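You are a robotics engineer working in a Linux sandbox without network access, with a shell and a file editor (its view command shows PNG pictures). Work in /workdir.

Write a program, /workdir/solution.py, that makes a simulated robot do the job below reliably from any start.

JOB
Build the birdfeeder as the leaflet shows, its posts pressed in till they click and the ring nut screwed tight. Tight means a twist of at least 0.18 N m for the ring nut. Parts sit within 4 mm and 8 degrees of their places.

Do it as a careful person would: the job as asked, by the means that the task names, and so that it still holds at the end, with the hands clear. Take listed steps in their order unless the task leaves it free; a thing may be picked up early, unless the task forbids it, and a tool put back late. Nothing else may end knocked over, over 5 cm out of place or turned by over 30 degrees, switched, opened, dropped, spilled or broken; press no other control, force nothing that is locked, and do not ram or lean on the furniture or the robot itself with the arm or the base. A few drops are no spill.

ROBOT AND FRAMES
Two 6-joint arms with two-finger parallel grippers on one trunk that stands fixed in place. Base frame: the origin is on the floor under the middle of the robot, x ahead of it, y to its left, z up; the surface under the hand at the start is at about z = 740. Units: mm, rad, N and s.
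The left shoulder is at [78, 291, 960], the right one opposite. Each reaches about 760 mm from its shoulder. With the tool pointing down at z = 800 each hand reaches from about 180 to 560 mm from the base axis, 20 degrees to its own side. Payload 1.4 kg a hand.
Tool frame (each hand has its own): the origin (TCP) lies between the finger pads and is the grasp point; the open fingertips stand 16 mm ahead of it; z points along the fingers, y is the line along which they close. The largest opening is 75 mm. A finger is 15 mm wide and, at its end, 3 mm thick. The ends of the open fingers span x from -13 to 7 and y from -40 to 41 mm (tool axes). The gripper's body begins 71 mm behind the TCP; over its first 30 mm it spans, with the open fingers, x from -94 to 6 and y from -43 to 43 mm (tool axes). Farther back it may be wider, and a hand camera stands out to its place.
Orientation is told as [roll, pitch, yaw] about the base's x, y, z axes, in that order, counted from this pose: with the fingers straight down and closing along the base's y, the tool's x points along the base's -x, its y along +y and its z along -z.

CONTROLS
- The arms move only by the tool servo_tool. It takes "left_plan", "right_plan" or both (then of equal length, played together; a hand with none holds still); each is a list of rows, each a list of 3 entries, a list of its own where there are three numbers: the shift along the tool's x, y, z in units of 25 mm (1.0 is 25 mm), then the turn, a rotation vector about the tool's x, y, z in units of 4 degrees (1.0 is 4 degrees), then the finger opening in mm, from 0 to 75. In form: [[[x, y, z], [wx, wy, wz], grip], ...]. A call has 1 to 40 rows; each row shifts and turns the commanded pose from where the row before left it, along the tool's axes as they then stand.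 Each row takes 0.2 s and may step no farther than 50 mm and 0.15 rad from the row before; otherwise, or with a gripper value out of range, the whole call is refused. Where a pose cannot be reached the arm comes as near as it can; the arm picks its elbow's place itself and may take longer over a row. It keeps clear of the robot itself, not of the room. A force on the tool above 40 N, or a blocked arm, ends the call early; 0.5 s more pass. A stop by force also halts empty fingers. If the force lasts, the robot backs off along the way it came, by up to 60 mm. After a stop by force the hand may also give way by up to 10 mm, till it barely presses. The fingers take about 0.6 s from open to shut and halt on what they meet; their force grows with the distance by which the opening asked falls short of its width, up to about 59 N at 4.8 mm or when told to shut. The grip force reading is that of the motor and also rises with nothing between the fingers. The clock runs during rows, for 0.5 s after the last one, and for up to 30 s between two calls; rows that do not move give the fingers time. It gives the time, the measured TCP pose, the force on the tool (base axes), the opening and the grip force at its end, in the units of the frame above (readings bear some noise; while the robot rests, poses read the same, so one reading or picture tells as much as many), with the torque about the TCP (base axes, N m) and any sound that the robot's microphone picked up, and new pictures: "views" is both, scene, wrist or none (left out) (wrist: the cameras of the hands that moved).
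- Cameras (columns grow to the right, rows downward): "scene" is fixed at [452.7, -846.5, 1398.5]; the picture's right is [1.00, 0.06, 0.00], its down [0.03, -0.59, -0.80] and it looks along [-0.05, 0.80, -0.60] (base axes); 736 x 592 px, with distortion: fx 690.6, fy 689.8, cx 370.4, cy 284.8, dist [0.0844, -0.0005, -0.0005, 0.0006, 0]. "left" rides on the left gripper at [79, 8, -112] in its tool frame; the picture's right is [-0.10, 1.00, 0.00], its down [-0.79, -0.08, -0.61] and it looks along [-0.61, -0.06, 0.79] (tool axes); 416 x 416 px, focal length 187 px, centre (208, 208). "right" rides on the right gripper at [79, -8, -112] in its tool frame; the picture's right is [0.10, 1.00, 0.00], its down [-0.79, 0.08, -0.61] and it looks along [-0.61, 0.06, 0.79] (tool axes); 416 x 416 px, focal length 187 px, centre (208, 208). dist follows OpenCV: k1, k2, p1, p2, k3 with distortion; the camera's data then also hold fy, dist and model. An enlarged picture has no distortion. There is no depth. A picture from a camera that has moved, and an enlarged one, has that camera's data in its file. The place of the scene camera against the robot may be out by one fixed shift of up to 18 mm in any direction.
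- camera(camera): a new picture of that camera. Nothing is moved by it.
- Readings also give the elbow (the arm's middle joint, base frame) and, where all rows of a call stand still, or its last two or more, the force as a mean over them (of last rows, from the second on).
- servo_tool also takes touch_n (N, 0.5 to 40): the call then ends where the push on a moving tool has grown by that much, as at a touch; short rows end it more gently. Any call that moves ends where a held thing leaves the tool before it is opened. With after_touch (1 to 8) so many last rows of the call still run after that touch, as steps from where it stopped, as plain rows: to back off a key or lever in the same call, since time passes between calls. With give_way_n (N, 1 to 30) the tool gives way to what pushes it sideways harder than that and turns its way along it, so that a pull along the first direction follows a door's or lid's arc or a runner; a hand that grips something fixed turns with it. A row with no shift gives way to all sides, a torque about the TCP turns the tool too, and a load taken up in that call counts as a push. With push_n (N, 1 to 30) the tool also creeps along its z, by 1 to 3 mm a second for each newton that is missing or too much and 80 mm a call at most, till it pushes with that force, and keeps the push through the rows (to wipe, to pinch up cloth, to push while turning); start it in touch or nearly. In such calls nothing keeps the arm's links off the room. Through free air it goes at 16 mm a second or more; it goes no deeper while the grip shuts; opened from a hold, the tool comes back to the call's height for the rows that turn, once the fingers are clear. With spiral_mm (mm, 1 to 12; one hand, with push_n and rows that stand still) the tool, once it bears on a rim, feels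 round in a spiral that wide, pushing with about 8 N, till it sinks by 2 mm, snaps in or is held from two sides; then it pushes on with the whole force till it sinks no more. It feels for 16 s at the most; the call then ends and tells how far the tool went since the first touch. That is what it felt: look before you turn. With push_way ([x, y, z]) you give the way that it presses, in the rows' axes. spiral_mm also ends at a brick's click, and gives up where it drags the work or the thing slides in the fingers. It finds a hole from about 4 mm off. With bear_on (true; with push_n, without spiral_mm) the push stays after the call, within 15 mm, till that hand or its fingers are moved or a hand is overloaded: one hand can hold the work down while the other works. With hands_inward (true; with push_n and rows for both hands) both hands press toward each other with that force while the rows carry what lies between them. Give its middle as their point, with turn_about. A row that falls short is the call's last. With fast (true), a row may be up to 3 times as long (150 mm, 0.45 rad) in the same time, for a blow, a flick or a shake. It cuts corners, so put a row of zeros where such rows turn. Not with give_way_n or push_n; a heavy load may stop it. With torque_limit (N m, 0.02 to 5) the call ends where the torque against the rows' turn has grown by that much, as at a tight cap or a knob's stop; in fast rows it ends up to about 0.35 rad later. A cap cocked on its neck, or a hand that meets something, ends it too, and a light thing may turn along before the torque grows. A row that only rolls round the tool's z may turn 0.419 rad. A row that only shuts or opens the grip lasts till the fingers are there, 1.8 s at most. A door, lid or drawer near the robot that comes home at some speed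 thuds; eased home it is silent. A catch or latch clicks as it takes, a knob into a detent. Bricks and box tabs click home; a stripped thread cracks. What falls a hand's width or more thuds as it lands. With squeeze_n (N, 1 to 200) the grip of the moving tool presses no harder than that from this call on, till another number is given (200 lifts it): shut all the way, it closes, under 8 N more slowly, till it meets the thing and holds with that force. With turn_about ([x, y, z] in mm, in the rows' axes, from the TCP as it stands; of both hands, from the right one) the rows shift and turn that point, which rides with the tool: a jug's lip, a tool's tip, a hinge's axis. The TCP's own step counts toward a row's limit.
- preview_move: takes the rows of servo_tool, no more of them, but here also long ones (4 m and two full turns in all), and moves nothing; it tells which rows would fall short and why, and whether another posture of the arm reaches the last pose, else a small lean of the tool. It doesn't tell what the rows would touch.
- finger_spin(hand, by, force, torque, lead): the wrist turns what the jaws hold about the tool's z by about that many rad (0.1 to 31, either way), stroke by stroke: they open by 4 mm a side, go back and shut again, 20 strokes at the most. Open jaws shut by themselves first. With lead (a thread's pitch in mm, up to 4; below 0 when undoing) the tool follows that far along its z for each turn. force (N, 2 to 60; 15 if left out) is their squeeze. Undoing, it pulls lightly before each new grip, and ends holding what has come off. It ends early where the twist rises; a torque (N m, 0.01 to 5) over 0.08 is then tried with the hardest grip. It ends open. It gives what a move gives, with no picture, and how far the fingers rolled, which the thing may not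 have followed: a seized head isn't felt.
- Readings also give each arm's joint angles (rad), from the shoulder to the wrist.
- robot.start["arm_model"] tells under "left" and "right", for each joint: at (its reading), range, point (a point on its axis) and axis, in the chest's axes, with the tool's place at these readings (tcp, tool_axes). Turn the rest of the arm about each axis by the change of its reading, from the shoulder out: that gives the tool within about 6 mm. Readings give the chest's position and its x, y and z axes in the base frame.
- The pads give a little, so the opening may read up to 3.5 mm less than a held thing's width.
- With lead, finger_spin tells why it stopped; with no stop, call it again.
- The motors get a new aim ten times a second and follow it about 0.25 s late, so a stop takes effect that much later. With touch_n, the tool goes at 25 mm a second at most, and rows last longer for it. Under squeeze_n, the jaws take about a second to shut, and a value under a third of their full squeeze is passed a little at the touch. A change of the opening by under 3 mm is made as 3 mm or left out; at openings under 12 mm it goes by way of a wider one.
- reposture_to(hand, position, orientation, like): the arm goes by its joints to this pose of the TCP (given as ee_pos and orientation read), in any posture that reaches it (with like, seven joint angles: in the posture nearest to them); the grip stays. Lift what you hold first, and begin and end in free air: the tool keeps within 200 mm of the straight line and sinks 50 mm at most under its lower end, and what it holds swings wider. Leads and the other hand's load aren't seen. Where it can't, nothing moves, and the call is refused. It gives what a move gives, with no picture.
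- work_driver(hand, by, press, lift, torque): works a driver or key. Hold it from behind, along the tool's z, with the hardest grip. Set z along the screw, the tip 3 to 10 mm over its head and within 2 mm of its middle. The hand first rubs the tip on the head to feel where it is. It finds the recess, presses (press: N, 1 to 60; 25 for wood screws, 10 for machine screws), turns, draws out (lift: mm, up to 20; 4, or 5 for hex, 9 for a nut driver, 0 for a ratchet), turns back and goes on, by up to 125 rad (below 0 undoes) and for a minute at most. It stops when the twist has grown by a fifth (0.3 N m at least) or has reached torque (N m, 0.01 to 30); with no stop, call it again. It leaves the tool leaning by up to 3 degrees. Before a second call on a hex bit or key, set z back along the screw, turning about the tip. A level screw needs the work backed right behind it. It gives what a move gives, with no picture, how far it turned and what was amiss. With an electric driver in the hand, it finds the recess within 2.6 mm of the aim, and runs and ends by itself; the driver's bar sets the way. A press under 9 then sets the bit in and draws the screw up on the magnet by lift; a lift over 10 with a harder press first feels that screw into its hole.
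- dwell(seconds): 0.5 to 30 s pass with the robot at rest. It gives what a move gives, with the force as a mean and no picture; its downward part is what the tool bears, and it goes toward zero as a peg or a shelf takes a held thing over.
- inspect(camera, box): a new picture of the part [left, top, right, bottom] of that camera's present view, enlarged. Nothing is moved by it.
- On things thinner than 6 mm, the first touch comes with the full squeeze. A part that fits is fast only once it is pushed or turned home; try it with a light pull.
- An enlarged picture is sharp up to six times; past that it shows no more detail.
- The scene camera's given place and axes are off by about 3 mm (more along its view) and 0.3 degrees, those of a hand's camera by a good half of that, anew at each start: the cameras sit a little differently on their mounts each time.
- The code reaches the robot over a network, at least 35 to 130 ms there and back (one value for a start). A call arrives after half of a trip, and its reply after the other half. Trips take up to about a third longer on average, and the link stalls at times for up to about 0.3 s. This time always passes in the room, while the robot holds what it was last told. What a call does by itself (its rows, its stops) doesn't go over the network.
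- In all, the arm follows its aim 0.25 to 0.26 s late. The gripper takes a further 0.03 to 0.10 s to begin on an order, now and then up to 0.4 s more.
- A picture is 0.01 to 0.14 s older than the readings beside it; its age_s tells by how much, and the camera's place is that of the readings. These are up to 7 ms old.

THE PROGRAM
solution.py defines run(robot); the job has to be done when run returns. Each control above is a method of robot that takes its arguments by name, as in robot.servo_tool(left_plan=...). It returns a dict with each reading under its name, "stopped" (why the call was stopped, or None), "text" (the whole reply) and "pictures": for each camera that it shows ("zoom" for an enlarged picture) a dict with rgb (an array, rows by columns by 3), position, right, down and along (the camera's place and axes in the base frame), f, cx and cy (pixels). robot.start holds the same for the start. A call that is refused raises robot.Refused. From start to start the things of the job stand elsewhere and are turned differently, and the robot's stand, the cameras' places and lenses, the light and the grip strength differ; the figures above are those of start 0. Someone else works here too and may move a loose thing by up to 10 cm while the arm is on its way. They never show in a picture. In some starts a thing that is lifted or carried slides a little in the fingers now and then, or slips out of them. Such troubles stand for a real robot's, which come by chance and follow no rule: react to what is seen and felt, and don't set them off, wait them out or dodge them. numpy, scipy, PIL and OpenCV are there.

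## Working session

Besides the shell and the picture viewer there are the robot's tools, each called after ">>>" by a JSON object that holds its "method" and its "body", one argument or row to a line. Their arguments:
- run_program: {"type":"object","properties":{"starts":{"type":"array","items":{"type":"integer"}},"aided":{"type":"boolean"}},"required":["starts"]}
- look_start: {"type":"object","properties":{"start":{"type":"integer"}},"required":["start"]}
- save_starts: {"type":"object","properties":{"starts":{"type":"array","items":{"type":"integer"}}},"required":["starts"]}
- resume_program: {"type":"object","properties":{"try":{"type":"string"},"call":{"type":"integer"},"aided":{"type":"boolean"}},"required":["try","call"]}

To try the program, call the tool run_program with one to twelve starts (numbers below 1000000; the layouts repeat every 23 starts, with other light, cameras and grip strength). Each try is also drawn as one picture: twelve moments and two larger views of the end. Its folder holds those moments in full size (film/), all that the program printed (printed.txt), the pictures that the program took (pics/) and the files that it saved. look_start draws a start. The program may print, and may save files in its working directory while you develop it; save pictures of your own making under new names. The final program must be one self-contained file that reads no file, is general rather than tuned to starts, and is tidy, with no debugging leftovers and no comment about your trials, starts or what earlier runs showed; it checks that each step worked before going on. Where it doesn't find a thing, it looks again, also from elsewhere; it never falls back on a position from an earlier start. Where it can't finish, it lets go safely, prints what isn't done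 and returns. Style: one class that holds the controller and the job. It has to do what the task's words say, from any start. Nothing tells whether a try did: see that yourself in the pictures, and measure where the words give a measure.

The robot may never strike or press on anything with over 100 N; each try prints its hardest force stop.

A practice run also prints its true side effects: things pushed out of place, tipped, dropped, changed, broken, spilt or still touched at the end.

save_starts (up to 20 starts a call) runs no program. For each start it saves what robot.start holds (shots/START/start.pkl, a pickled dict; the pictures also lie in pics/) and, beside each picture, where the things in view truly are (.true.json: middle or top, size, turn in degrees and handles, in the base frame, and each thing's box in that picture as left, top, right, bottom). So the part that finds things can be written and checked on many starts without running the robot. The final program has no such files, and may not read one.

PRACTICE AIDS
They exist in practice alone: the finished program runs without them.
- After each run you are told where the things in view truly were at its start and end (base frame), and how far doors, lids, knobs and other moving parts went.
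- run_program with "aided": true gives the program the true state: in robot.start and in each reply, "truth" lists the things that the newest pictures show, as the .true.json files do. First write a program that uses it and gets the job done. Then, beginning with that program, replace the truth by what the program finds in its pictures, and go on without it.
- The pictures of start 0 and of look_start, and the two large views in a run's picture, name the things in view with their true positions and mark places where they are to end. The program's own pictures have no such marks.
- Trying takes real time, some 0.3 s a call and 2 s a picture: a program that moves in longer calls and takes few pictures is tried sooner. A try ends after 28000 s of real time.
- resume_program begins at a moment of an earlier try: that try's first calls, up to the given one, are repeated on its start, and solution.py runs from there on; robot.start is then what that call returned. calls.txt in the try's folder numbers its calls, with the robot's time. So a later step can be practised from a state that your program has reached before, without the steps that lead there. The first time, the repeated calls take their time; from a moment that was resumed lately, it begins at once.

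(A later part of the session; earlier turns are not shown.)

View /workdir/pics/a.png

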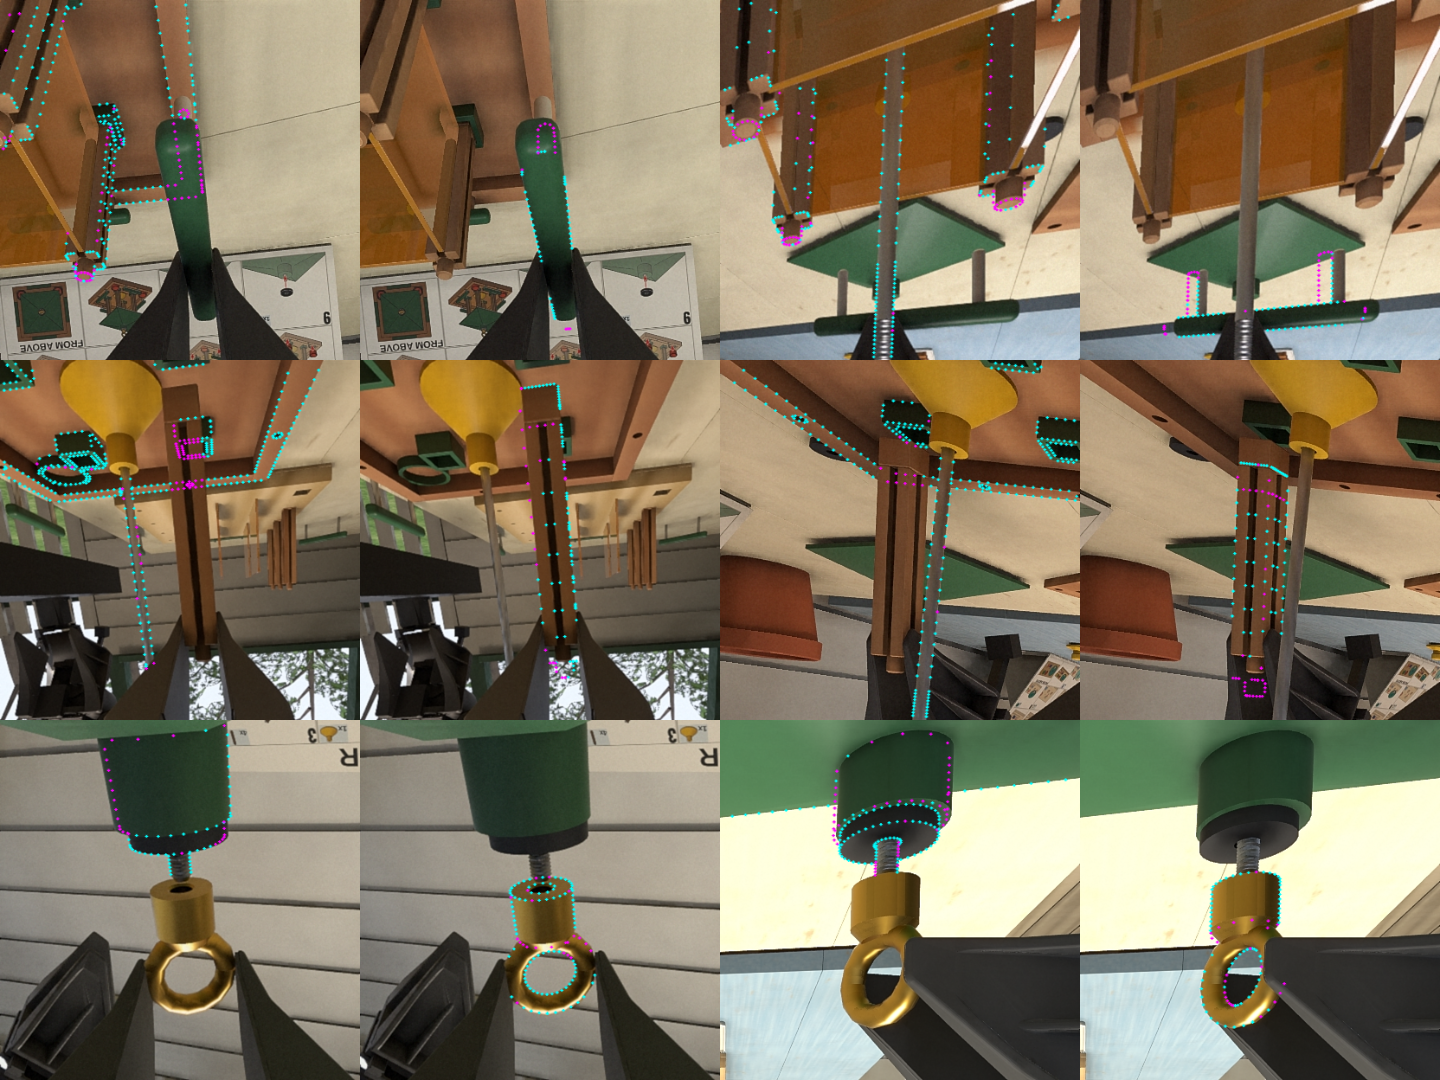

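```bash
cd /workdir && wc -l src/*.py && cat build.sh && cat src/a_geom.py
```

```text
  186 src/a_geom.py
  260 src/b_models.py
  326 src/c_vision.py
  209 src/d_plan.py
  377 src/e_class.py
  305 src/f_job.py
   76 src/g_nut.py
   90 src/h_main.py
 1829 total
#!/bin/bash
# build.sh [experiment]  -> solution.py
cd /workdir
if [ -z "$1" ]; then cat src/[a-z]_*.py > solution.py; else cat src/[a-z]_*.py dev/tail.py dev/x_$1.py > solution.py; fi
python3 -m py_compile solution.py && wc -l solution.py
"""Builds the birdfeeder with two soft arms, guided by the cameras on the hands.

Poses are 4 x 4 matrices (or stacks of them) in mm. A part's own frame has its origin in the
middle of its foot and its z pointing up, as the part stands in the finished feeder.
"""
from itertools import product
from types import SimpleNamespace as Record

import cv2
import numpy as np
from numpy import cos, pi, radians, sin
from numpy.linalg import inv, norm
from scipy.ndimage import binary_fill_holes
from scipy.optimize import least_squares
from scipy.sparse.csgraph import dijkstra
from scipy.spatial.distance import cdist
from scipy.spatial.transform import Rotation

TABLE = 740.0


# ---------------------------------------------------------------- poses

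def shift(x=0.0, y=0.0, z=0.0):
    x, y, z = np.broadcast_arrays(x, y, z)
    out = np.tile(np.eye(4), x.shape + (1, 1))
    out[..., :3, 3] = np.stack([x, y, z], -1)
    return out


def about(axis, angle):
    out = np.tile(np.eye(4), np.shape(angle) + (1, 1))
    i, j = (axis + 1) % 3, (axis + 2) % 3
    out[..., i, i] = out[..., j, j] = cos(angle)
    out[..., j, i], out[..., i, j] = sin(angle), -sin(angle)
    return out


def pose(position=(0, 0, 0), rotvec=(0, 0, 0)):
    out = np.eye(4)
    out[:3, :3], out[:3, 3] = cv2.Rodrigues(np.array(rotvec, float))[0], position
    return out


def turn_of(frame):
    return Rotation.from_matrix(frame[..., :3, :3]).as_rotvec()


def carry(frame, points):
    return np.asarray(points, float) @ frame[..., :3, :3].swapaxes(-1, -2) + (
        frame[..., None, :3, 3] if frame.ndim > 2 else frame[:3, 3])


def nudged(frame, step, pivot):
    """The frame shifted by step[:3] and turned about the pivot by step[3:], in the outer axes."""
    return pose(pivot + step[:3], step[3:]) @ shift(*-pivot) @ frame


def gap(start, end):
    """The step that nudges one frame, about its origin, onto the other."""
    return np.r_[end[:3, 3] - start[:3, 3], turn_of(end @ inv(start))]


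def yaw_of(frame):
    return np.arctan2(frame[1, 0], frame[0, 0])


def unit(vectors):
    return vectors / np.maximum(norm(vectors, axis=-1, keepdims=True), 1e-9)


def pointing(yaw, tilt):
    """The tool with its fingers swung up from straight down by tilt, toward the heading yaw."""
    return about(2, yaw) @ about(1, pi - tilt)


def read_pose(reply, hand):
    turn = Rotation.from_euler('xyz', reply[hand + '_orientation'])
    return pose(reply[hand + '_ee_pos'], turn.as_rotvec()) @ about(1, pi)


def camera_pose(picture):
    axes = Rotation.from_matrix(np.array([picture[key] for key in ('right', 'down', 'along')]).T)
    return pose(picture['position'], axes.as_rotvec())


# ---------------------------------------------------------------- arms

LOW = np.array([-2.583, -1.536, 0.4, -1.536, 0.035, -2.059])
HIGH = np.array([3.019, 2.059, 3.054, 1.536, 3.107, 2.059])
WRIST = np.array([-44, 0, -166.3])
UPPER_ARM, FOREARM, FOREARM_ANGLE = 264, np.hypot(245, 60), np.arctan2(60, 245)
LEVERS = np.array([650, 650, 480, 280, 210, 150])
SOFTNESS = np.array([3.5, 2.7, 2.7, 50, 45, 45]) * 1e-6


def arm_model(side, values=np.zeros(14)):
    """An arm's errors: how far its root is shifted and leans, its joints' offsets, and their sag."""
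    root = shift(60, 300 * side, 960) @ pose(values[:3], (*radians(values[3:5]), 0))
    return Record(side=side, root=root, offsets=radians(values[5:11]), sag=radians(values[11:14]))


def bending(model, joints):
    """How far the joints truly stand from their readings."""
    upper, fore, hand = np.moveaxis(np.cumsum(joints[..., 1:4], -1), -1, 0)
    at_wrist = 1.7 * sin(hand) - 0.4 * cos(hand)
    at_elbow = at_wrist + 4.4 * sin(fore) - 1.1 * cos(fore)
    out = np.zeros_like(joints) + model.offsets
    out[..., 1:4] += model.sag * np.stack([at_elbow + 7.9 * sin(upper), at_elbow, at_wrist], -1)
    return out


def links(model, joints):
    """Frames of the upper arm, forearm, wrist and tool for these joint readings."""
    side, q = model.side, np.moveaxis(joints + bending(model, joints), -1, 0)
    upper = model.root @ about(2, -side * q[0]) @ shift(20) @ about(1, q[1])
    fore = upper @ shift(z=UPPER_ARM) @ about(1, q[2] - pi / 2)
    wrist = fore @ shift(245, 0, 60) @ about(1, q[3] - pi / 2)
    tool = (wrist @ shift(z=-74) @ about(0, side * (q[4] - pi / 2)) @ about(2, side * q[5])
            @ about(1, pi) @ shift(*-WRIST))
    return upper, fore, wrist, tool


def joints_for(model, tool):
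    """Joint readings for tool poses; the elbow comes out straight where they are too far off."""
    side, tool = model.side, inv(model.root) @ tool
    x, y, z = np.moveaxis((tool @ shift(*WRIST))[..., :3, 3], -1, 0)
    heading = np.arctan2(y, x)
    m = about(2, -heading) @ tool @ about(1, pi)
    pitch = np.arctan2(m[..., 0, 2], m[..., 2, 2])
    out, up = np.hypot(x, y) - 20 + 74 * sin(pitch), z + 74 * cos(pitch)
    bend = np.arccos(np.clip((out ** 2 + up ** 2 - UPPER_ARM ** 2 - FOREARM ** 2)
                             / (2 * UPPER_ARM * FOREARM), -1, 1))
    shoulder = np.arctan2(out, up) - np.arctan2(FOREARM * sin(bend), UPPER_ARM + FOREARM * cos(bend))
    elbow = bend + FOREARM_ANGLE
    true = np.stack([-side * heading, shoulder, elbow, pitch + pi - shoulder - elbow,
                     pi / 2 - side * np.arcsin(np.clip(m[..., 1, 2], -1, 1)),
                     side * np.arctan2(m[..., 1, 0], m[..., 1, 1])], -1)
    return true - bending(model, true - bending(model, true))


def winding(model, joints, point, force):
    """How far past these readings the soft joints must be aimed to exert the force at a point."""
    local = carry(inv(links(model, joints)[3]), [point])
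    levers = (carry(links(model, joints + 1e-4 * np.eye(6))[3], local)[:, 0] - point) / 1e-4
    return SOFTNESS * (levers @ force)


def leeway(joints):
    return np.minimum(joints - LOW, HIGH - joints).min(-1)


def balls_along(start, end, radius, pitch):
    """Rows of x, y, z and radius."""
    count = int(np.ceil(norm(np.subtract(end, start)) / pitch)) + 1
    return np.c_[np.linspace(start, end, count), np.full(count, radius)]


FINGER = np.vstack([
    balls_along((back + r, r, z), (7 - r, r, z), r, max(5, 1.5 * r))
    for z, back, r in ((14.5, -7, 1.5), (10, -11, 2), (4, -16, 2.7), (-3, -22, 3.4), (-11, -29, 4.3),
                       (-20, -37, 6), (-31, -48, 8.5), (-44, -66, 11), (-55, -94, 12))])
PALM = np.vstack([balls_along((-85, y, -74), (-5, y, -74), 14, 16) for y in (-34, -17, 0, 17, 34)]
                 + [balls_along((-44, 0, -105), (-44, 0, -165), 33, 20),
                    balls_along((-80, 0, -100), (-80, 0, -100), 20, 20),
                    balls_along((-10, 0, -122), (70, 0, -122), 11, 10)])
ARM = (balls_along((0, 0, 170), (0, 0, 264), 55, 50),
       np.vstack([balls_along((0, 0, 0), (60, 0, 60), 58, 45), balls_along((100, 0, 60), (245, 0, 60), 46, 36)]),
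       np.vstack([balls_along((45, 0, -74), (75, 0, -74), 48, 30), balls_along((0, 0, 0), (30, 0, -35), 44, 30)]))


def hand_balls(side, opening):
    finger = FINGER + (0, opening / 2, 0, 0)
    return np.vstack([finger, finger * (1, -1, 1, 1), PALM, [(86, 8 * side, -121, 21)]])


def placed_balls(frames, balls):
    radii = np.broadcast_to(balls[:, 3:], frames.shape[:-2] + (len(balls), 1))
    return np.concatenate([carry(frames, balls[:, :3]), radii], -1)


def arm_balls(model, joints, tool_balls):
    return np.concatenate([placed_balls(frames, balls) for frames, balls
                           in zip(links(model, joints), ARM + (tool_balls,))], -2)
```

```bash
cd /workdir && cat src/b_models.py
```

```text
# ---------------------------------------------------------------- shapes

SIGNS = (-1, 1)
CORNERS = list(product(SIGNS, SIGNS))


def line(start, end, count, radius=0.0, core=0.0):
    """Samples of a sharp edge or, given a radius, of a bar that is rounded about a square core."""
    start, end = np.array(start, float), np.array(end, float)
    return [('edges', (*point, *unit(end - start), radius, core))
            for point in np.linspace(start, end, count + 2)[1:-1]]


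def circle(x, y, z, r, count):
    return [('edges', (x + r * cos(a), y + r * sin(a), z, -sin(a), cos(a), 0, 0, 0))
            for a in np.arange(count) * 2 * pi / count]


def square(x, y, z, half, count):
    return sum((line((x - half, y + k * half, z), (x + half, y + k * half, z), count)
                + line((x + k * half, y - half, z), (x + k * half, y + half, z), count)
                for k in SIGNS), [])


def risers(x, y, foot, top, half_x, half_y, count):
    return sum((line((x + i * half_x, y + j * half_y, foot), (x + i * half_x, y + j * half_y, top), count)
                for i, j in CORNERS), [])


def block(x, y, foot, top, half_x, half_y):
    return [('blocks', (x, y, (foot + top) / 2, half_x, half_y, (top - foot) / 2))]


def lathe(x, y, foot, top, foot_r, top_r, count=0):
    """A solid of revolution, with so many samples on each side of its outline."""
    slope = (top_r - foot_r) / (top - foot)
    return [('lathes', (x, y, foot, top, foot_r, slope))] + [
        ('flanks', (x, y, z, foot_r + slope * (z - foot), slope, k))
        for z in np.linspace(foot, top, count + 2)[1:-1] for k in SIGNS]


def shape_of(*pieces):
    """Collects edges for fitting pictures and solids for hiding and for collisions."""
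    rows = sum(pieces, [])
    shape = Record(**{name: np.array([row for kind, row in rows if kind == name], float).reshape(-1, width)
                      for name, width in (('edges', 8), ('flanks', 6), ('blocks', 6), ('lathes', 6))})
    bounds = [(b[:3], b[3:]) for b in shape.blocks]
    for x, y, foot, top, r, slope in shape.lathes:
        r = max(r, r + slope * (top - foot))
        bounds.append((np.array([x, y, (foot + top) / 2]), np.array([r, r, (top - foot) / 2])))
    shape.low = np.min([middle - half for middle, half in bounds], 0)
    shape.high = np.max([middle + half for middle, half in bounds], 0)
    shape.middle = (shape.low + shape.high) / 2
    return shape


def joined(shape, *others):
    """One shape made of this one and of others, given as (shape, pose), that stand square on it."""
    pieces = []
    for part, where in ((shape, np.eye(4)),) + others:
        turn = where[:3, :3]
        pieces += [('edges', (*carry(where, e[:3]), *turn @ e[3:6], *e[6:])) for e in part.edges]
        pieces += [('flanks', (*carry(where, f[:3]), *f[3:])) for f in part.flanks]
        pieces += [('blocks', (*carry(where, b[:3]), *np.abs(turn) @ b[3:])) for b in part.blocks]
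        pieces += [('lathes', (*carry(where, c[:3]), c[3] + where[2, 3], *c[4:])) for c in part.lathes]
    return shape_of(pieces)


def hulls(shape):
    """Corner points of each of the shape's solids."""
    angles = np.arange(12) * pi / 6
    return [b[:3] + b[3:] * list(product(SIGNS, repeat=3)) for b in shape.blocks] + [
        np.vstack([np.c_[x + radius * cos(angles), y + radius * sin(angles), np.full(12, z)]
                   for z, radius in ((foot, r), (top, r + slope * (top - foot)))])
        for x, y, foot, top, r, slope in shape.lathes]


def balls_of(shape):
    """Balls that cover the shape, for when it is carried."""
    pitch = np.clip(np.prod(np.sort(shape.high - shape.low)[1:]) ** 0.5 / 7, 9, 24)
    counts = np.ceil((shape.high - shape.low) / pitch).astype(int)
    cell = (shape.high - shape.low) / counts
    points = shape.low + cell * (np.indices(counts).reshape(3, -1).T + 0.5)
    points = points[distance(shape, points) < 0.45 * pitch]
    return np.c_[points, np.full(len(points), 0.6 * cell.max())]


def distance(shape, points):
    """Signed distance from points in the shape's frame to its solids."""
    def outside(parts):
        return norm(np.maximum(parts, 0), axis=-1) + np.minimum(parts.max(-1), 0)

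    p = points[:, None]
    x, y, foot, top, r, slope = shape.lathes.T
    wall = (np.hypot(p[..., 0] - x, p[..., 1] - y) - r
            - slope * (np.clip(p[..., 2], foot, top) - foot)) / np.hypot(1, slope)
    ends = np.maximum(foot - p[..., 2], p[..., 2] - top)
    return np.c_[outside(np.abs(p - shape.blocks[:, :3]) - shape.blocks[:, 3:]),
                 outside(np.stack([wall, ends], -1))].min(1)


FLOOR, RIM, SOCKET_TOP, RING_TOP, ROD_TOP = 8.5, 24.0, 21.9, 16.1, 222.0
POST_SHOULDER, POST_TOP, PANE_TOP, EYE = 125.7, 136.0, 108.0, 28.35


def base_shape():
    pieces = [square(0, 0, RIM, 115, 36), square(0, 0, RIM, 99, 30), square(0, 0, 0.8, 115, 12),
              risers(0, 0, 0, RIM, 115, 115, 4), block(0, 0, 0, FLOOR, 115, 115),
              lathe(0, 0, FLOOR, 180, 2.95, 2.95, 28), lathe(0, 0, 180, ROD_TOP, 2.95, 2.95, 24),
              circle(0, 0, ROD_TOP, 2.7, 8)]
    for k in SIGNS:
        pieces += [block(107 * k, 0, 0, RIM, 8, 115), block(0, 107 * k, 0, RIM, 115, 8),
                   circle(79 * k, -79, RING_TOP, 21.4, 24), circle(79 * k, -79, RING_TOP, 18.4, 24),
                   circle(79 * k, -79, FLOOR, 21.4, 12), lathe(79 * k, -79, FLOOR, RING_TOP, 21.4, 21.4)]
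    for i, j in CORNERS:
        x, y = 45 * i, 45 * j
        pieces += [square(x, y, SOCKET_TOP, 13.4, 7), square(x, y, SOCKET_TOP, 9.4, 5),
                   square(x, y, FLOOR, 13.4, 4), risers(x, y, FLOOR, SOCKET_TOP, 13.4, 13.4, 3),
                   block(x, y, 0, SOCKET_TOP, 13.4, 13.4),
                   circle(35 * i, 107 * j, RIM, 3.3, 8), circle(107 * j, 35 * i, RIM, 3.3, 8)]
    return shape_of(*pieces)


def post_shape(half=8.85, groove=2.05):
    pieces = [risers(0, 0, 1, POST_SHOULDER, half, half, 16), square(0, 0, 0, half, 10),
              risers(0, 0, 15, POST_SHOULDER, groove, half, 7),
              risers(0, 0, 15, POST_SHOULDER, half, groove, 7), block(0, 0, 0, POST_SHOULDER, half, half),
              square(0, 0, 15, half, 4), lathe(0, 0, POST_SHOULDER, POST_TOP, 5, 5, 3), circle(0, 0, POST_TOP, 4.5, 16)]
    for i, j in CORNERS:
        corner = (i * half, j * half, POST_SHOULDER)
        pieces += [line((i * groove, j * half, POST_SHOULDER), corner, 3),
                   line((i * half, j * groove, POST_SHOULDER), corner, 3)]
    return shape_of(*pieces)


def pane_shape(half=39.2, thick=1.4):
    return shape_of(block(0, 0, 0, PANE_TOP, half, thick), risers(0, 0, 0, PANE_TOP, half, thick, 22),
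                    *(line((-half, k * thick, z), (half, k * thick, z), 18)
                      for k in SIGNS for z in (0, PANE_TOP)))


def perch_shape(half=52, thick=6, edge=4, bar=36.1, leg=3):
    core, end = thick - edge, half - thick
    pieces = [block(0, 0, bar - thick, bar + thick, end, core), block(0, 0, bar - core, bar + core, end, thick),
              block(0, 0, bar - 4.3, bar + 4.3, half - 2, 4.3), line((-end, 0, bar), (end, 0, bar), 30, edge, core)]
    for k in SIGNS:
        pieces += [lathe(35 * k, 0, 0, bar - thick, leg, leg, 9), circle(35 * k, 0, 0, leg, 10),
                   line((k * end, -core, bar), (k * end, core, bar), 3, edge, core),
                   line((k * end, 0, bar - core), (k * end, 0, bar + core), 3, edge, core)]
    return shape_of(*pieces)


def frame_shape(outer=59, inner=30.1, top=12):
    middle, half = (outer + inner) / 2, (outer - inner) / 2
    return shape_of(risers(0, 0, 0, top, outer, outer, 3),
                    *(square(0, 0, z, outer, 24) + square(0, 0, z, inner, 12) for z in (0.3, top)),
                    *(block(k * middle, 0, 0, top, half, outer) + block(0, k * middle, 0, top, outer, half)
                      for k in SIGNS),
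                    *(circle(45 * i, 45 * j, top, 5.5, 14) for i, j in CORNERS))


def roof_shape(half=85, brim=6, eaves=11, knob=14.9, neck=46.2, top=66.3):
    steps = [(z, half + (knob - half) * (z - eaves) / (neck - eaves)) for z in (eaves, 22, 34)]
    return shape_of(square(0, 0, brim, half, 30), square(0, 0, eaves, half, 30),
                    *(block(0, 0, brim, z, a, a) for z, a in steps), lathe(0, 0, eaves, neck, half, knob),
                    block(0, 0, 0, brim, 29, 29), lathe(0, 0, neck, top, knob, knob, 8),
                    circle(0, 0, top, knob, 30), circle(0, 0, top, 3.5, 16), circle(0, 0, neck, knob, 12))


def cup_shape(foot=16, rim=20, inner=18, top=26):
    return shape_of(circle(0, 0, top, rim, 40), circle(0, 0, top, inner, 30), circle(0, 0, 0, foot, 30),
                    lathe(0, 0, 0, top, foot, rim, 8))


def barrel_pieces(radius=8.87, length=14.3):
    return [lathe(0, 0, 0, length, radius, radius, 9), lathe(0, 0, length, length + 3, radius, radius - 3, 1),
            circle(0, 0, 0, radius, 28), circle(0, 0, length, radius, 12), circle(0, 0, 0, 3.9, 10)]


def nut_shape(eye=EYE, ring=11.63, wire=3.2):
    pieces = barrel_pieces()
    for a in np.arange(32) * pi / 16:
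        x, z = ring * cos(a), eye + ring * sin(a)
        pieces += [[('edges', (x, 0, z, -sin(a), 0, cos(a), wire, 0))]]
    for a in np.arange(12) * pi / 6:
        z = eye + ring * sin(a)
        pieces += [block(ring * cos(a), 0, z - 2, z + 2, 2, wire - 0.5)]
    return shape_of(*pieces)


def rack_shape(near=-233, far=26, half=135, top=18):
    corners = [(near, -half), (far, -half), (far, half), (near, half)]
    return shape_of(block((near + far) / 2, 0, 0, top, (far - near) / 2, half),
                    *(circle(x, y, top, 3.3, 6) for x in (-211, -161) for y in (-105, -35, 35, 105)),
                    *(line((*corners[k - 1], z), (*corners[k], z), 30) for k in range(4) for z in (0.5, top)))


def fingers_shape(opening):
    pieces = [block(-44, 0, -86, -62, 50, 46)]
    for k in SIGNS:
        tip, heel, root, crest, knee, top = ((x, k * (opening / 2 + y), z) for x, y, z in (
            (5.7, 0.2, 14.6), (-7.3, 0.2, 14.6), (-44.4, 2, -28.1),
            (5.7, 2.9, 13.6), (5.6, 7.6, -12.1), (5.6, 23.7, -50.1)))
        pieces += [line(tip, heel, 6), line(heel, root, 20), line(crest, knee, 14), line(knee, top, 20),
                   line(tip, (*crest[:2], tip[2]), 3)]
    return shape_of(*pieces)


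SHAPES = {
    'base': base_shape(), 'rack': rack_shape(), 'post': post_shape(), 'pane': pane_shape(),
    'perch': perch_shape(), 'frame': frame_shape(), 'roof': roof_shape(), 'nut': nut_shape(), 'cup': cup_shape(),
    'cone': shape_of(circle(0, 0, 0, 30, 40), circle(0, 0, 2.85, 30, 40), circle(0, 0, 42, 9, 24),
                     circle(0, 0, 42, 3.66, 16), lathe(0, 0, 0, 2.85, 30, 30),
                     lathe(0, 0, 2.85, 26, 30, 9, 10), lathe(0, 0, 26, 42, 9, 9, 8)),
    'washer': shape_of(circle(0, 0, 5, 13, 40), circle(0, 0, 0, 13, 40), circle(0, 0, 5, 3.54, 20),
                       lathe(0, 0, 0, 5, 13, 13, 2)),
}
BARREL = shape_of(*barrel_pieces())
CHEST = shape_of(block(0, 0, 770, 872, 168, 470), block(-60, 0, 870, 1900, 110, 90), block(0, 0, 1400, 1900, 200, 200),
                 *(lathe(60, 300 * k, 850, 1000, 75, 75) for k in SIGNS))
LEAFLET = shape_of(block(800, 0, TABLE, 880, 190, 350), block(830, 0, TABLE, 1020, 150, 350))
UNSEEN = {'base': shape_of(block(560, 0, TABLE, TABLE + ROD_TOP, 280, 280)),
          'rack': shape_of(block(550, 0, TABLE, TABLE + POST_TOP, 300, 700))}
RACK_PLACES = {'post': [shift(0, y, 4) for y in (105, 35, -35, -105)],
               'pane': [shift(x, y, 4) @ about(2, pi / 2) for x in (-109, -57) for y in (62, -62)]}
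FULL_RACK = joined(SHAPES['rack'], *((SHAPES[kind], place) for kind in RACK_PLACES for place in RACK_PLACES[kind]))

COUNTS = {'base': 1, 'rack': 1, 'roof': 1, 'frame': 1, 'cone': 1, 'cup': 2, 'perch': 4, 'washer': 1, 'nut': 1}


def yaws(span, pitch):
    return about(2, radians(np.arange(0, span, pitch)))


def attitudes(kind):
    """The ways in which a loose thing may rest on the table, each with the turns that differ."""
    if kind == 'nut':
        rests = [shift(z=z) @ about(0, lean) @ about(2, roll) @ shift(z=-18) for z, lean, roll
                 in ((8.7, pi / 2, -0.5), (8.7, pi / 2, 0), (8.7, pi / 2, 0.5), (12.4, 1.36, pi / 2))]
        return [yaws(360, 15) @ rest for rest in rests] + [yaws(180, 30)]
    if kind == 'perch':
        return [yaws(180, 10)] + [yaws(180, 10) @ shift(z=6) @ about(0, 1.49 * k) @ shift(z=-36) for k in SIGNS]
    if kind == 'rack':
        return [about(2, radians(np.arange(-30, 31, 6)))]
    return [yaws(90, 9) if kind in ('base', 'roof', 'frame') else yaws(1, 1)]


def rested(kind, where):
    """The pose raised or lowered till the thing rests on the table; the nut also tips till it lies lowest."""
    axis, pivot = unit(np.cross(where[:3, 2], (0, 0, 1))), carry(where, (0, 0, 16))
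    poses = np.array([nudged(where, np.r_[0, 0, 0, axis * radians(angle)], pivot)
                      for angle in (range(-25, 26) if kind == 'nut' else [0])])
    lowest = carry(poses, np.vstack(hulls(SHAPES[kind])))[..., 2].min(1)
    return shift(z=TABLE - lowest.max()) @ poses[lowest.argmax()]


def within_reach(point):
    return 150 < point[0] < 800 and abs(point[1]) < 650
```

```bash
cd /workdir && cat src/c_vision.py
```

```text
# ---------------------------------------------------------------- pictures

PICTURE = 416
INDEPENDENT_SAMPLES = 20
NEAR, FAR = (6, 4, 3, 2, 2, 1.5), (12, 8, 6, 4, 3, 2, 2, 1.5)


def gradients(image):
    smooth = cv2.GaussianBlur(image.astype(np.float32), (0, 0), 0.8)
    return dict(dx=cv2.Scharr(smooth, -1, 1, 0) / 32, dy=cv2.Scharr(smooth, -1, 0, 1) / 32)


def view_of(picture, camera, balls):
    """A picture with its gradients, the camera's pose, and the hand's balls that may hide things."""
    return Record(rgb=picture['rgb'], f=picture['f'], centre=np.array([picture['cx'], picture['cy']]) - 0.5,
                  camera=camera, balls=balls[(balls[:, :3] - camera[:3, 3]) @ camera[:3, 2] > balls[:, 3] + 15],
                  **gradients(picture['rgb']))


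def shadowless(view):
    """The view with gradients of hue alone."""
    return Record(**{**vars(view), **gradients(60 * np.diff(np.log(view.rgb + 12.0)))})


def pixels(view, points):
    local = carry(inv(view.camera), points)
    return local[..., :2] / np.maximum(local[..., 2:], 1e-3) * view.f + view.centre


def at_height(view, spots, height):
    rays = np.c_[(np.atleast_2d(spots) - view.centre) / view.f, np.ones(np.size(spots) // 2)] @ view.camera[:3, :3].T
    return view.camera[:3, 3] + rays * (height - view.camera[2, 3]) / np.minimum(rays[:, 2:], -1e-3)


def outline(shape, eye):
    """Points and directions of the shape's edges and contours, as seen from eye."""
    points, along, radius, core = np.split(shape.edges, (3, 6, 7), axis=1)
    out = unit(np.cross(along, points - eye))
    out = radius * out + core * np.sign(out.round(3))
    bars = radius[:, 0] > 0
    x, y, z, r, slope, side = shape.flanks.T
    ratio = (r + slope * (eye[2] - z)) / np.maximum(np.hypot(eye[0] - x, eye[1] - y), 1e-6)
    angle = np.arctan2(eye[1] - y, eye[0] - x) + side * np.arccos(np.clip(ratio, -1, 1))
    rim = np.c_[x + r * cos(angle), y + r * sin(angle), z]
    up = unit(np.c_[slope * cos(angle), slope * sin(angle), np.ones(len(z))]) * (np.abs(ratio) < 1)[:, None]
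    return np.vstack([points + out, (points - out)[bars], rim]), np.vstack([along, along[bars], up])


def hidden(shape, eye, points, grow=-0.15):
    """Which points the shape's solids hide from eye."""
    rays = points - eye
    rays[np.abs(rays) < 1e-9] = 1e-9
    middle, half = shape.blocks[:, None, :3], shape.blocks[:, None, 3:] + grow
    a, b = (middle - half - eye) / rays, (middle + half - eye) / rays
    enter, leave = np.minimum(a, b).max(2), np.maximum(a, b).min(2)
    out = ((enter < leave) & (enter < 1) & (leave > 0)).any(0)
    for x, y, foot, top, r, slope in shape.lathes:
        a, b = (foot - grow - eye[2]) / rays[:, 2], (top + grow - eye[2]) / rays[:, 2]
        enter, leave = np.maximum(np.minimum(a, b), 0), np.minimum(np.maximum(a, b), 1)
        off, r, growth = eye[:2] - (x, y), r + grow + slope * (eye[2] - foot), slope * rays[:, 2]
        a, b = (rays[:, :2] ** 2).sum(1) - growth ** 2, rays[:, :2] @ off - r * growth
        t = np.array([enter, leave, np.clip(-b / np.where(np.abs(a) < 1e-9, 1e-9, a), enter, leave)])
        out |= (enter < leave) & (((a * t + 2 * b) * t).min(0) + off @ off < r * r)
    return out


def in_sight(view, points, obstacles):
    eye = view.camera[:3, 3]
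    spots = pixels(view, points)
    seen = (spots > 3).all(1) & (spots < np.array(view.rgb.shape[1::-1]) - 4).all(1)
    seen &= (points - eye) @ view.camera[:3, 2] > 20
    rays, centres = unit(points - eye), view.balls[:, :3] - eye
    reach = np.minimum(rays @ centres.T, norm(points - eye, axis=1)[:, None])
    seen &= ((centres ** 2).sum(1) - reach * (2 * rays @ centres.T - reach) > (view.balls[:, 3] + 0.7) ** 2).all(1)
    for shape, where in obstacles:
        back = inv(where)
        seen[seen] = ~hidden(shape, carry(back, eye), carry(back, points[seen]), 0.3)
    return seen


def samples(view, shape, where, obstacles=()):
    """The shape's visible edge points: in its own frame, in the picture, and their normals there."""
    eye = carry(inv(where), view.camera[:3, 3])
    points, along = outline(shape, eye)
    seen = ~hidden(shape, eye, points) & (norm(np.cross(along, unit(points - eye)), axis=1) > 0.2)
    seen[seen] = in_sight(view, carry(where, points[seen]), obstacles)
    points, along = points[seen], along[seen]
    spots = pixels(view, carry(where, points))
    along = unit(pixels(view, carry(where, points + 0.1 * along)) - spots)
    return points, spots, along[:, ::-1] * (-1, 1)


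def edge_strength(view, spots, normals, taps=(0,)):
    """The colour gradient across edges, at several spots for each normal."""
    maps = [(spots + tap * normals[:, None, ::-1] * (1, -1)).astype(np.float32) for tap in taps]
    dx, dy = (sum(cv2.remap(d, m, None, cv2.INTER_LINEAR) for m in maps) for d in (view.dx, view.dy))
    nx, ny = normals.T.astype(np.float32)[:, :, None, None]
    return np.maximum(norm(dx * nx + dy * ny, axis=2) - norm(dx * ny - dy * nx, axis=2), 0) / len(taps)


def nearest_edges(view, spots, normals, reach):
    """How far along its normal each spot has an edge, and a weight for it."""
    steps = np.arange(-reach - 1, reach + 1.01, 0.5)
    g = edge_strength(view, spots[:, None] + steps[:, None] * normals[:, None], normals, (-1.5, 0, 1.5))
    middle = g[:, 2:-2]
    peak = (middle >= g[:, 1:-3]) & (middle > g[:, 3:-1]) & (middle >= g[:, :-4]) & (middle >= g[:, 4:])
    score = peak * middle / (middle + 8) * np.exp(-(steps[2:-2] / reach) ** 2)
    k, rows = score.argmax(1) + 2, np.arange(len(spots))
    a, b, c = g[rows, k - 2], g[rows, k], g[rows, k + 2]
    offset = steps[k] + np.clip(0.5 * (a - c) / np.minimum(a - 2 * b + c, -1e-6), -0.5, 0.5)
    return offset, (score.max(1) > 0) * b * b / (b * b + 16)


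def best_slide(view, spots, normals, reach):
    """The shift in the picture that lays the spots on edges best, and how well."""
    pick = np.linspace(0, len(spots) - 1, min(len(spots), 150)).astype(int)
    steps = np.linspace(-reach, reach, 2 * int(min(reach / 1.5, 20)) + 1)
    grid = np.stack(np.meshgrid(steps, steps), -1).reshape(-1, 2)
    g = edge_strength(view, spots[pick, None] + grid, normals[pick])
    score = (g / (g + 6)).mean(0) * np.exp(-0.15 * (grid ** 2).sum(1) / reach ** 2)
    return grid[score.argmax()], score.max()


def fit(views, shape, start, spread, obstacles=(), search=0, anchor=None, reaches=NEAR, where=None):
    """Fits the shape's pose to the edges in the views.

    spread is how far its anchor point is expected to lie from start: mm along and degrees about
    the outer axes. The result's quality is the share of the edge points in view that were found,
    and its doubt is the covariance of a step about its pivot.
    """
    anchor = shape.middle if anchor is None else anchor
    prior = np.diag(np.r_[spread[:3], radians(spread[3:])] ** -2.0)
    where, first = start if where is None else where, carry(start, anchor)
    for reach in reaches:
        found = []
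        for view in views:
            points, spots, normals = samples(view, shape, where, obstacles)
            if len(points) > 5:
                spots = spots + (best_slide(view, spots, normals, search)[0] if search else 0)
                offset, weight = nearest_edges(view, spots, normals, reach)
                found.append((view, points, spots + offset[:, None] * normals, normals, weight))
        if not found:
            return Record(pose=start, quality=0.0, count=0, seen=0, pivot=first, doubt=inv(prior))
        for scale in (0.6 * reach + search, 0.45 * reach, 0.3 * reach, 0.3 * reach):
            pivot = carry(where, anchor)
            information, good = prior.copy(), []
            pull = -prior @ np.r_[pivot - first, turn_of(where @ inv(start))]
            for view, points, targets, normals, weight in found:
                world = carry(where, points)
                local = carry(inv(view.camera), world)
                flat = local[:, :2] / local[:, 2:]
                miss = ((targets - flat * view.f - view.centre) * normals).sum(1)
                slope = np.c_[normals, -(normals * flat).sum(1)] * view.f / local[:, 2:] @ view.camera[:3, :3].T
                slope = np.c_[slope, np.cross(world - pivot, slope)]
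                trust = weight / (1 + (miss / scale) ** 2) ** 2
                trust *= min(1, INDEPENDENT_SAMPLES / (trust.sum() + 1e-9))
                information += slope.T @ (slope * trust[:, None])
                pull += slope.T @ (trust * miss)
                good += list((np.abs(miss) < 1.2) & (weight > 0.2))
            where = nudged(where, np.linalg.solve(information, pull), pivot)
        search = 0
    return Record(pose=where, quality=np.mean(good), count=sum(good), seen=len(good), pivot=pivot,
                  doubt=inv(information))


def worth(found):
    return found.count * found.quality


def doubt_at(found, point, frame=np.eye(4)):
    """A fit's covariance for a step about a point; frame is that in which the fit was made."""
    turn = frame[:3, :3]
    change = np.block([[turn, np.cross(point - carry(frame, found.pivot), np.eye(3)) @ turn], [np.zeros((3, 3)), turn]])
    return change @ found.doubt @ change.T


def depth_doubt(view, point, spread):
    ray = np.r_[unit(point - view.camera[:3, 3]) * spread, 0, 0, 0]
    return np.outer(ray, ray)


def locate(views, shape, start, spread, obstacles, anchor, slide, enough=0.8, plane=(0, 1)):
    """Fits from beginnings up to slide mm off along two outer axes, till a fit is good enough."""
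    scale = views[0].f / norm(views[0].camera[:3, 3] - carry(start, anchor))
    best = fit(views, shape, start, spread, obstacles, slide * scale, anchor, FAR)
    count = int(np.clip((slide * scale / 9) ** 2, 4, 36))
    for k in range(count):
        if best.quality > enough:
            break
        step = np.r_[0, 0, 0, radians(spread[3:]) * sin(k * np.array([1.7, 2.9, 4.1]))]
        step[list(plane)] = np.array([cos(2.4 * k), sin(2.4 * k)]) * slide * np.sqrt(k / count)
        found = fit(views, shape, start, spread, obstacles, np.clip(slide * scale / count ** 0.5, 6, 24), anchor, FAR,
                    nudged(start, step, carry(start, anchor)))
        best = max(best, found, key=worth)
    return best


CALIBRATION_SPREAD = np.r_[[12] * 3, [0.7] * 2, 0.8, 1, 1, [2.5] * 3, 0.1, 0.15, 0.5, [0.4] * 3, radians([0.2] * 3)]


def level(where):
    return shift(*where[:2, 3], TABLE) @ about(2, yaw_of(where))


def calibration(side, mount, sightings, datum=None):
    """The arm model and camera mount that explain the sightings, and each sighting's miss in mm.

    A sighting holds the joint readings, the pose of a landmark on the table as the camera saw it
    there, the landmark's number, and how many mm it may be out. datum is the first landmark's pose, if known.
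    """
    reads, seen, marks, spreads = (np.array(column) for column in zip(*sightings))
    marks = np.unique(marks, return_inverse=True)[1]
    as_read = links(arm_model(side), reads)[3]
    first = (as_read @ mount @ seen)[np.unique(marks, return_index=True)[1]]

    def unpacked(values):
        return arm_model(side, values), nudged(mount, values[14:20], np.zeros(3))

    def misses(values):
        model, camera = unpacked(values)
        x, y, yaw = values[20:].reshape(-1, 3)[marks].T
        tools, where = links(model, reads)[3], shift(x, y, TABLE) @ about(2, yaw)
        error = where @ inv(tools @ camera @ seen)
        middle = (tools[..., 3] + where[..., 3])[..., None] / 2
        return np.c_[(error @ middle - middle)[:, :3, 0], turn_of(error) * 200], (tools - as_read)[:, :3, 3].mean(0)

    def costs(values):
        miss, drift = misses(values)
        tie = [] if datum is None else gap(datum, shift(*values[20:22]) @ about(2, values[22]))[[0, 1, 5]] * (2, 2, 400)
        return np.r_[(miss / spreads[:, None]).ravel(), drift / 4, tie, values[:20] / CALIBRATION_SPREAD]

    start = np.r_[np.zeros(20), np.ravel([(*where[:2, 3], yaw_of(where)) for where in first])]
    values = least_squares(costs, start, method='lm').x
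    return *unpacked(values), np.abs(misses(values)[0]).max(1)


def tints(view):
    """Per pixel: the logarithms of red over green, green over blue, and green; and whether the table may show."""
    size = len(view.rgb)
    x, y, _ = at_height(view, np.indices((size, size))[::-1].reshape(2, -1).T, TABLE).T.reshape(3, size, size)
    free = np.ones((size, size), np.uint8)
    depth = (view.balls[:, :3] - view.camera[:3, 3]) @ view.camera[:3, 2]
    for spot, radius, far in zip(pixels(view, view.balls[:, :3]), view.balls[:, 3], depth):
        cv2.circle(free, tuple(int(c) for c in spot), int(1.15 * (radius + 3) * view.f / far), 0, -1)
    red, green, blue = np.moveaxis(np.log(cv2.GaussianBlur(view.rgb.astype(np.float32), (0, 0), 0.7) + 6), 2, 0)
    return np.dstack([red - green, green - blue, green]), (free > 0) & (x > 100) & (x < 950) & (np.abs(y) < 750)


def table_tint(view):
    tint, free = tints(view)
    table = tint[free]
    table = table[table[:, 2] >= np.median(table[:, 2])]
    return np.median(table[table[:, 1] <= np.percentile(table[:, 1], 70), :2], axis=0)


def colours(view, table):
    """Masks of the parts' colours, judged against the table's tint, and of where the table may show."""
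    tint, free = tints(view)
    a, b, green = np.moveaxis(tint - (*table, 0), 2, 0)
    width = int(60 * view.f / max(view.camera[2, 3] - TABLE, 100)) | 1
    shade = green - cv2.morphologyEx(green, cv2.MORPH_CLOSE, np.ones((width, width), np.uint8))
    verdant, wood = a < -0.15, (a > 0.18) & (a < 0.55) & (b > 0.05) & (b < 0.55)
    amber = (a > 0.2) & (a < 0.7) & (b > 0.3)
    masks = dict(base=wood | verdant | amber, frame=wood, post=wood, pane=amber, rack=wood | amber, roof=verdant,
                 perch=verdant, cup=binary_fill_holes(a > 0.48),
                 cone=(b > 0.45) & (a > 0) & (a < 0.33) & (b > 2.5 * a),
                 nut=(a > -0.08) & (a < 0.45) & (b > 1.2 * a) & (b - 0.3 * shade > 0.22) & (b > 0.03),
                 washer=(shade < -0.5) & (np.abs(a) < 0.15) & (b < 0.06))
    return {kind: mask & free for kind, mask in masks.items()}, free


def silhouette(view, solids, where, border):
    """The outline of the solids filled in, with a margin round it, and its corner in the picture."""
    polygons = [pixels(view, carry(where, corners)).clip(-400, 800) for corners in solids]
    every = np.vstack(polygons)
    corner = np.floor(every.min(0)).astype(int) - border
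    canvas = np.zeros((np.ceil(every.max(0)).astype(int) + border + 1 - corner)[::-1], np.uint8)
    for polygon in polygons:
        cv2.fillConvexPoly(canvas, cv2.convexHull(np.round((polygon - corner) * 8).astype(np.int32)), 1, 8, 3)
    return canvas, corner


def likeness(view, mask, free, solids, where, reach):
    """Slides the solids' silhouette over the mask. Returns the best score and the pose there."""
    inside, corner = silhouette(view, solids, where, 6)
    around = cv2.dilate(inside, np.ones((11, 11), np.uint8)) - cv2.dilate(inside, np.ones((3, 3), np.uint8))
    size = (inside.shape[1] + 2 * reach, inside.shape[0] + 2 * reach)
    cut = np.array([[1, 0, reach - corner[0]], [0, 1, reach - corner[1]]], float)
    mask, free = (cv2.warpAffine(image, cut, size) for image in (mask, free))
    inside, around = (np.float32(image / max(image.sum(), 1)) for image in (inside, around))
    score = (cv2.matchTemplate(mask, 1.3 * inside - around, cv2.TM_CCORR)
             - 0.3 * cv2.matchTemplate(free, inside, cv2.TM_CCORR))
    _, best, _, spot = cv2.minMaxLoc(score)
    middle = carry(where, np.vstack(solids).mean(0))
    return best, shift(*(at_height(view, pixels(view, middle) + spot - reach, middle[2])[0] - middle)) @ where


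def guesses(view, mask, free, solids, attitudes):
    """For each patch of the mask, the poses on the table that would explain it, the best first."""
    corners = np.vstack(solids)
    size = np.ptp(corners, axis=0).max()
    count, _, stats, centres = cv2.connectedComponentsWithStats(
        cv2.morphologyEx(mask.astype(np.uint8), cv2.MORPH_CLOSE, np.ones((3, 3), np.uint8)))
    out = []
    for (_, _, width, height, area), centre in zip(stats[1:], centres[1:]):
        scale = view.f / ((at_height(view, centre, TABLE)[0] - view.camera[:3, 3]) @ view.camera[:3, 2])
        if area < 12 or not 0.5 < max(width, height) / (size * scale) < 5:
            continue
        shrink = min(1.0, 48 / (size * scale))
        small = Record(camera=view.camera, f=view.f * shrink, centre=(view.centre + 0.5) * shrink - 0.5)
        images = [cv2.resize(np.float32(image), None, fx=shrink, fy=shrink, interpolation=cv2.INTER_AREA)
                  for image in (mask, free)]
        options = []
        for family in attitudes:
            tries = []
            for attitude in family:
                middle = carry(attitude, corners.mean(0)) + (0, 0, TABLE)
                where = shift(*(at_height(view, centre, middle[2])[0] - middle)) @ shift(z=TABLE) @ attitude
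                for reach in (int(max(width, height) * shrink / 2) + 4, 5, 2):
                    score, where = likeness(small, *images, solids, where, reach)
                tries.append(Record(score=score, pose=where))
            options.append(max(tries, key=lambda option: option.score))
        out.append(sorted(options, key=lambda option: -option.score))
    return sorted(out, key=lambda options: -options[0].score)
```

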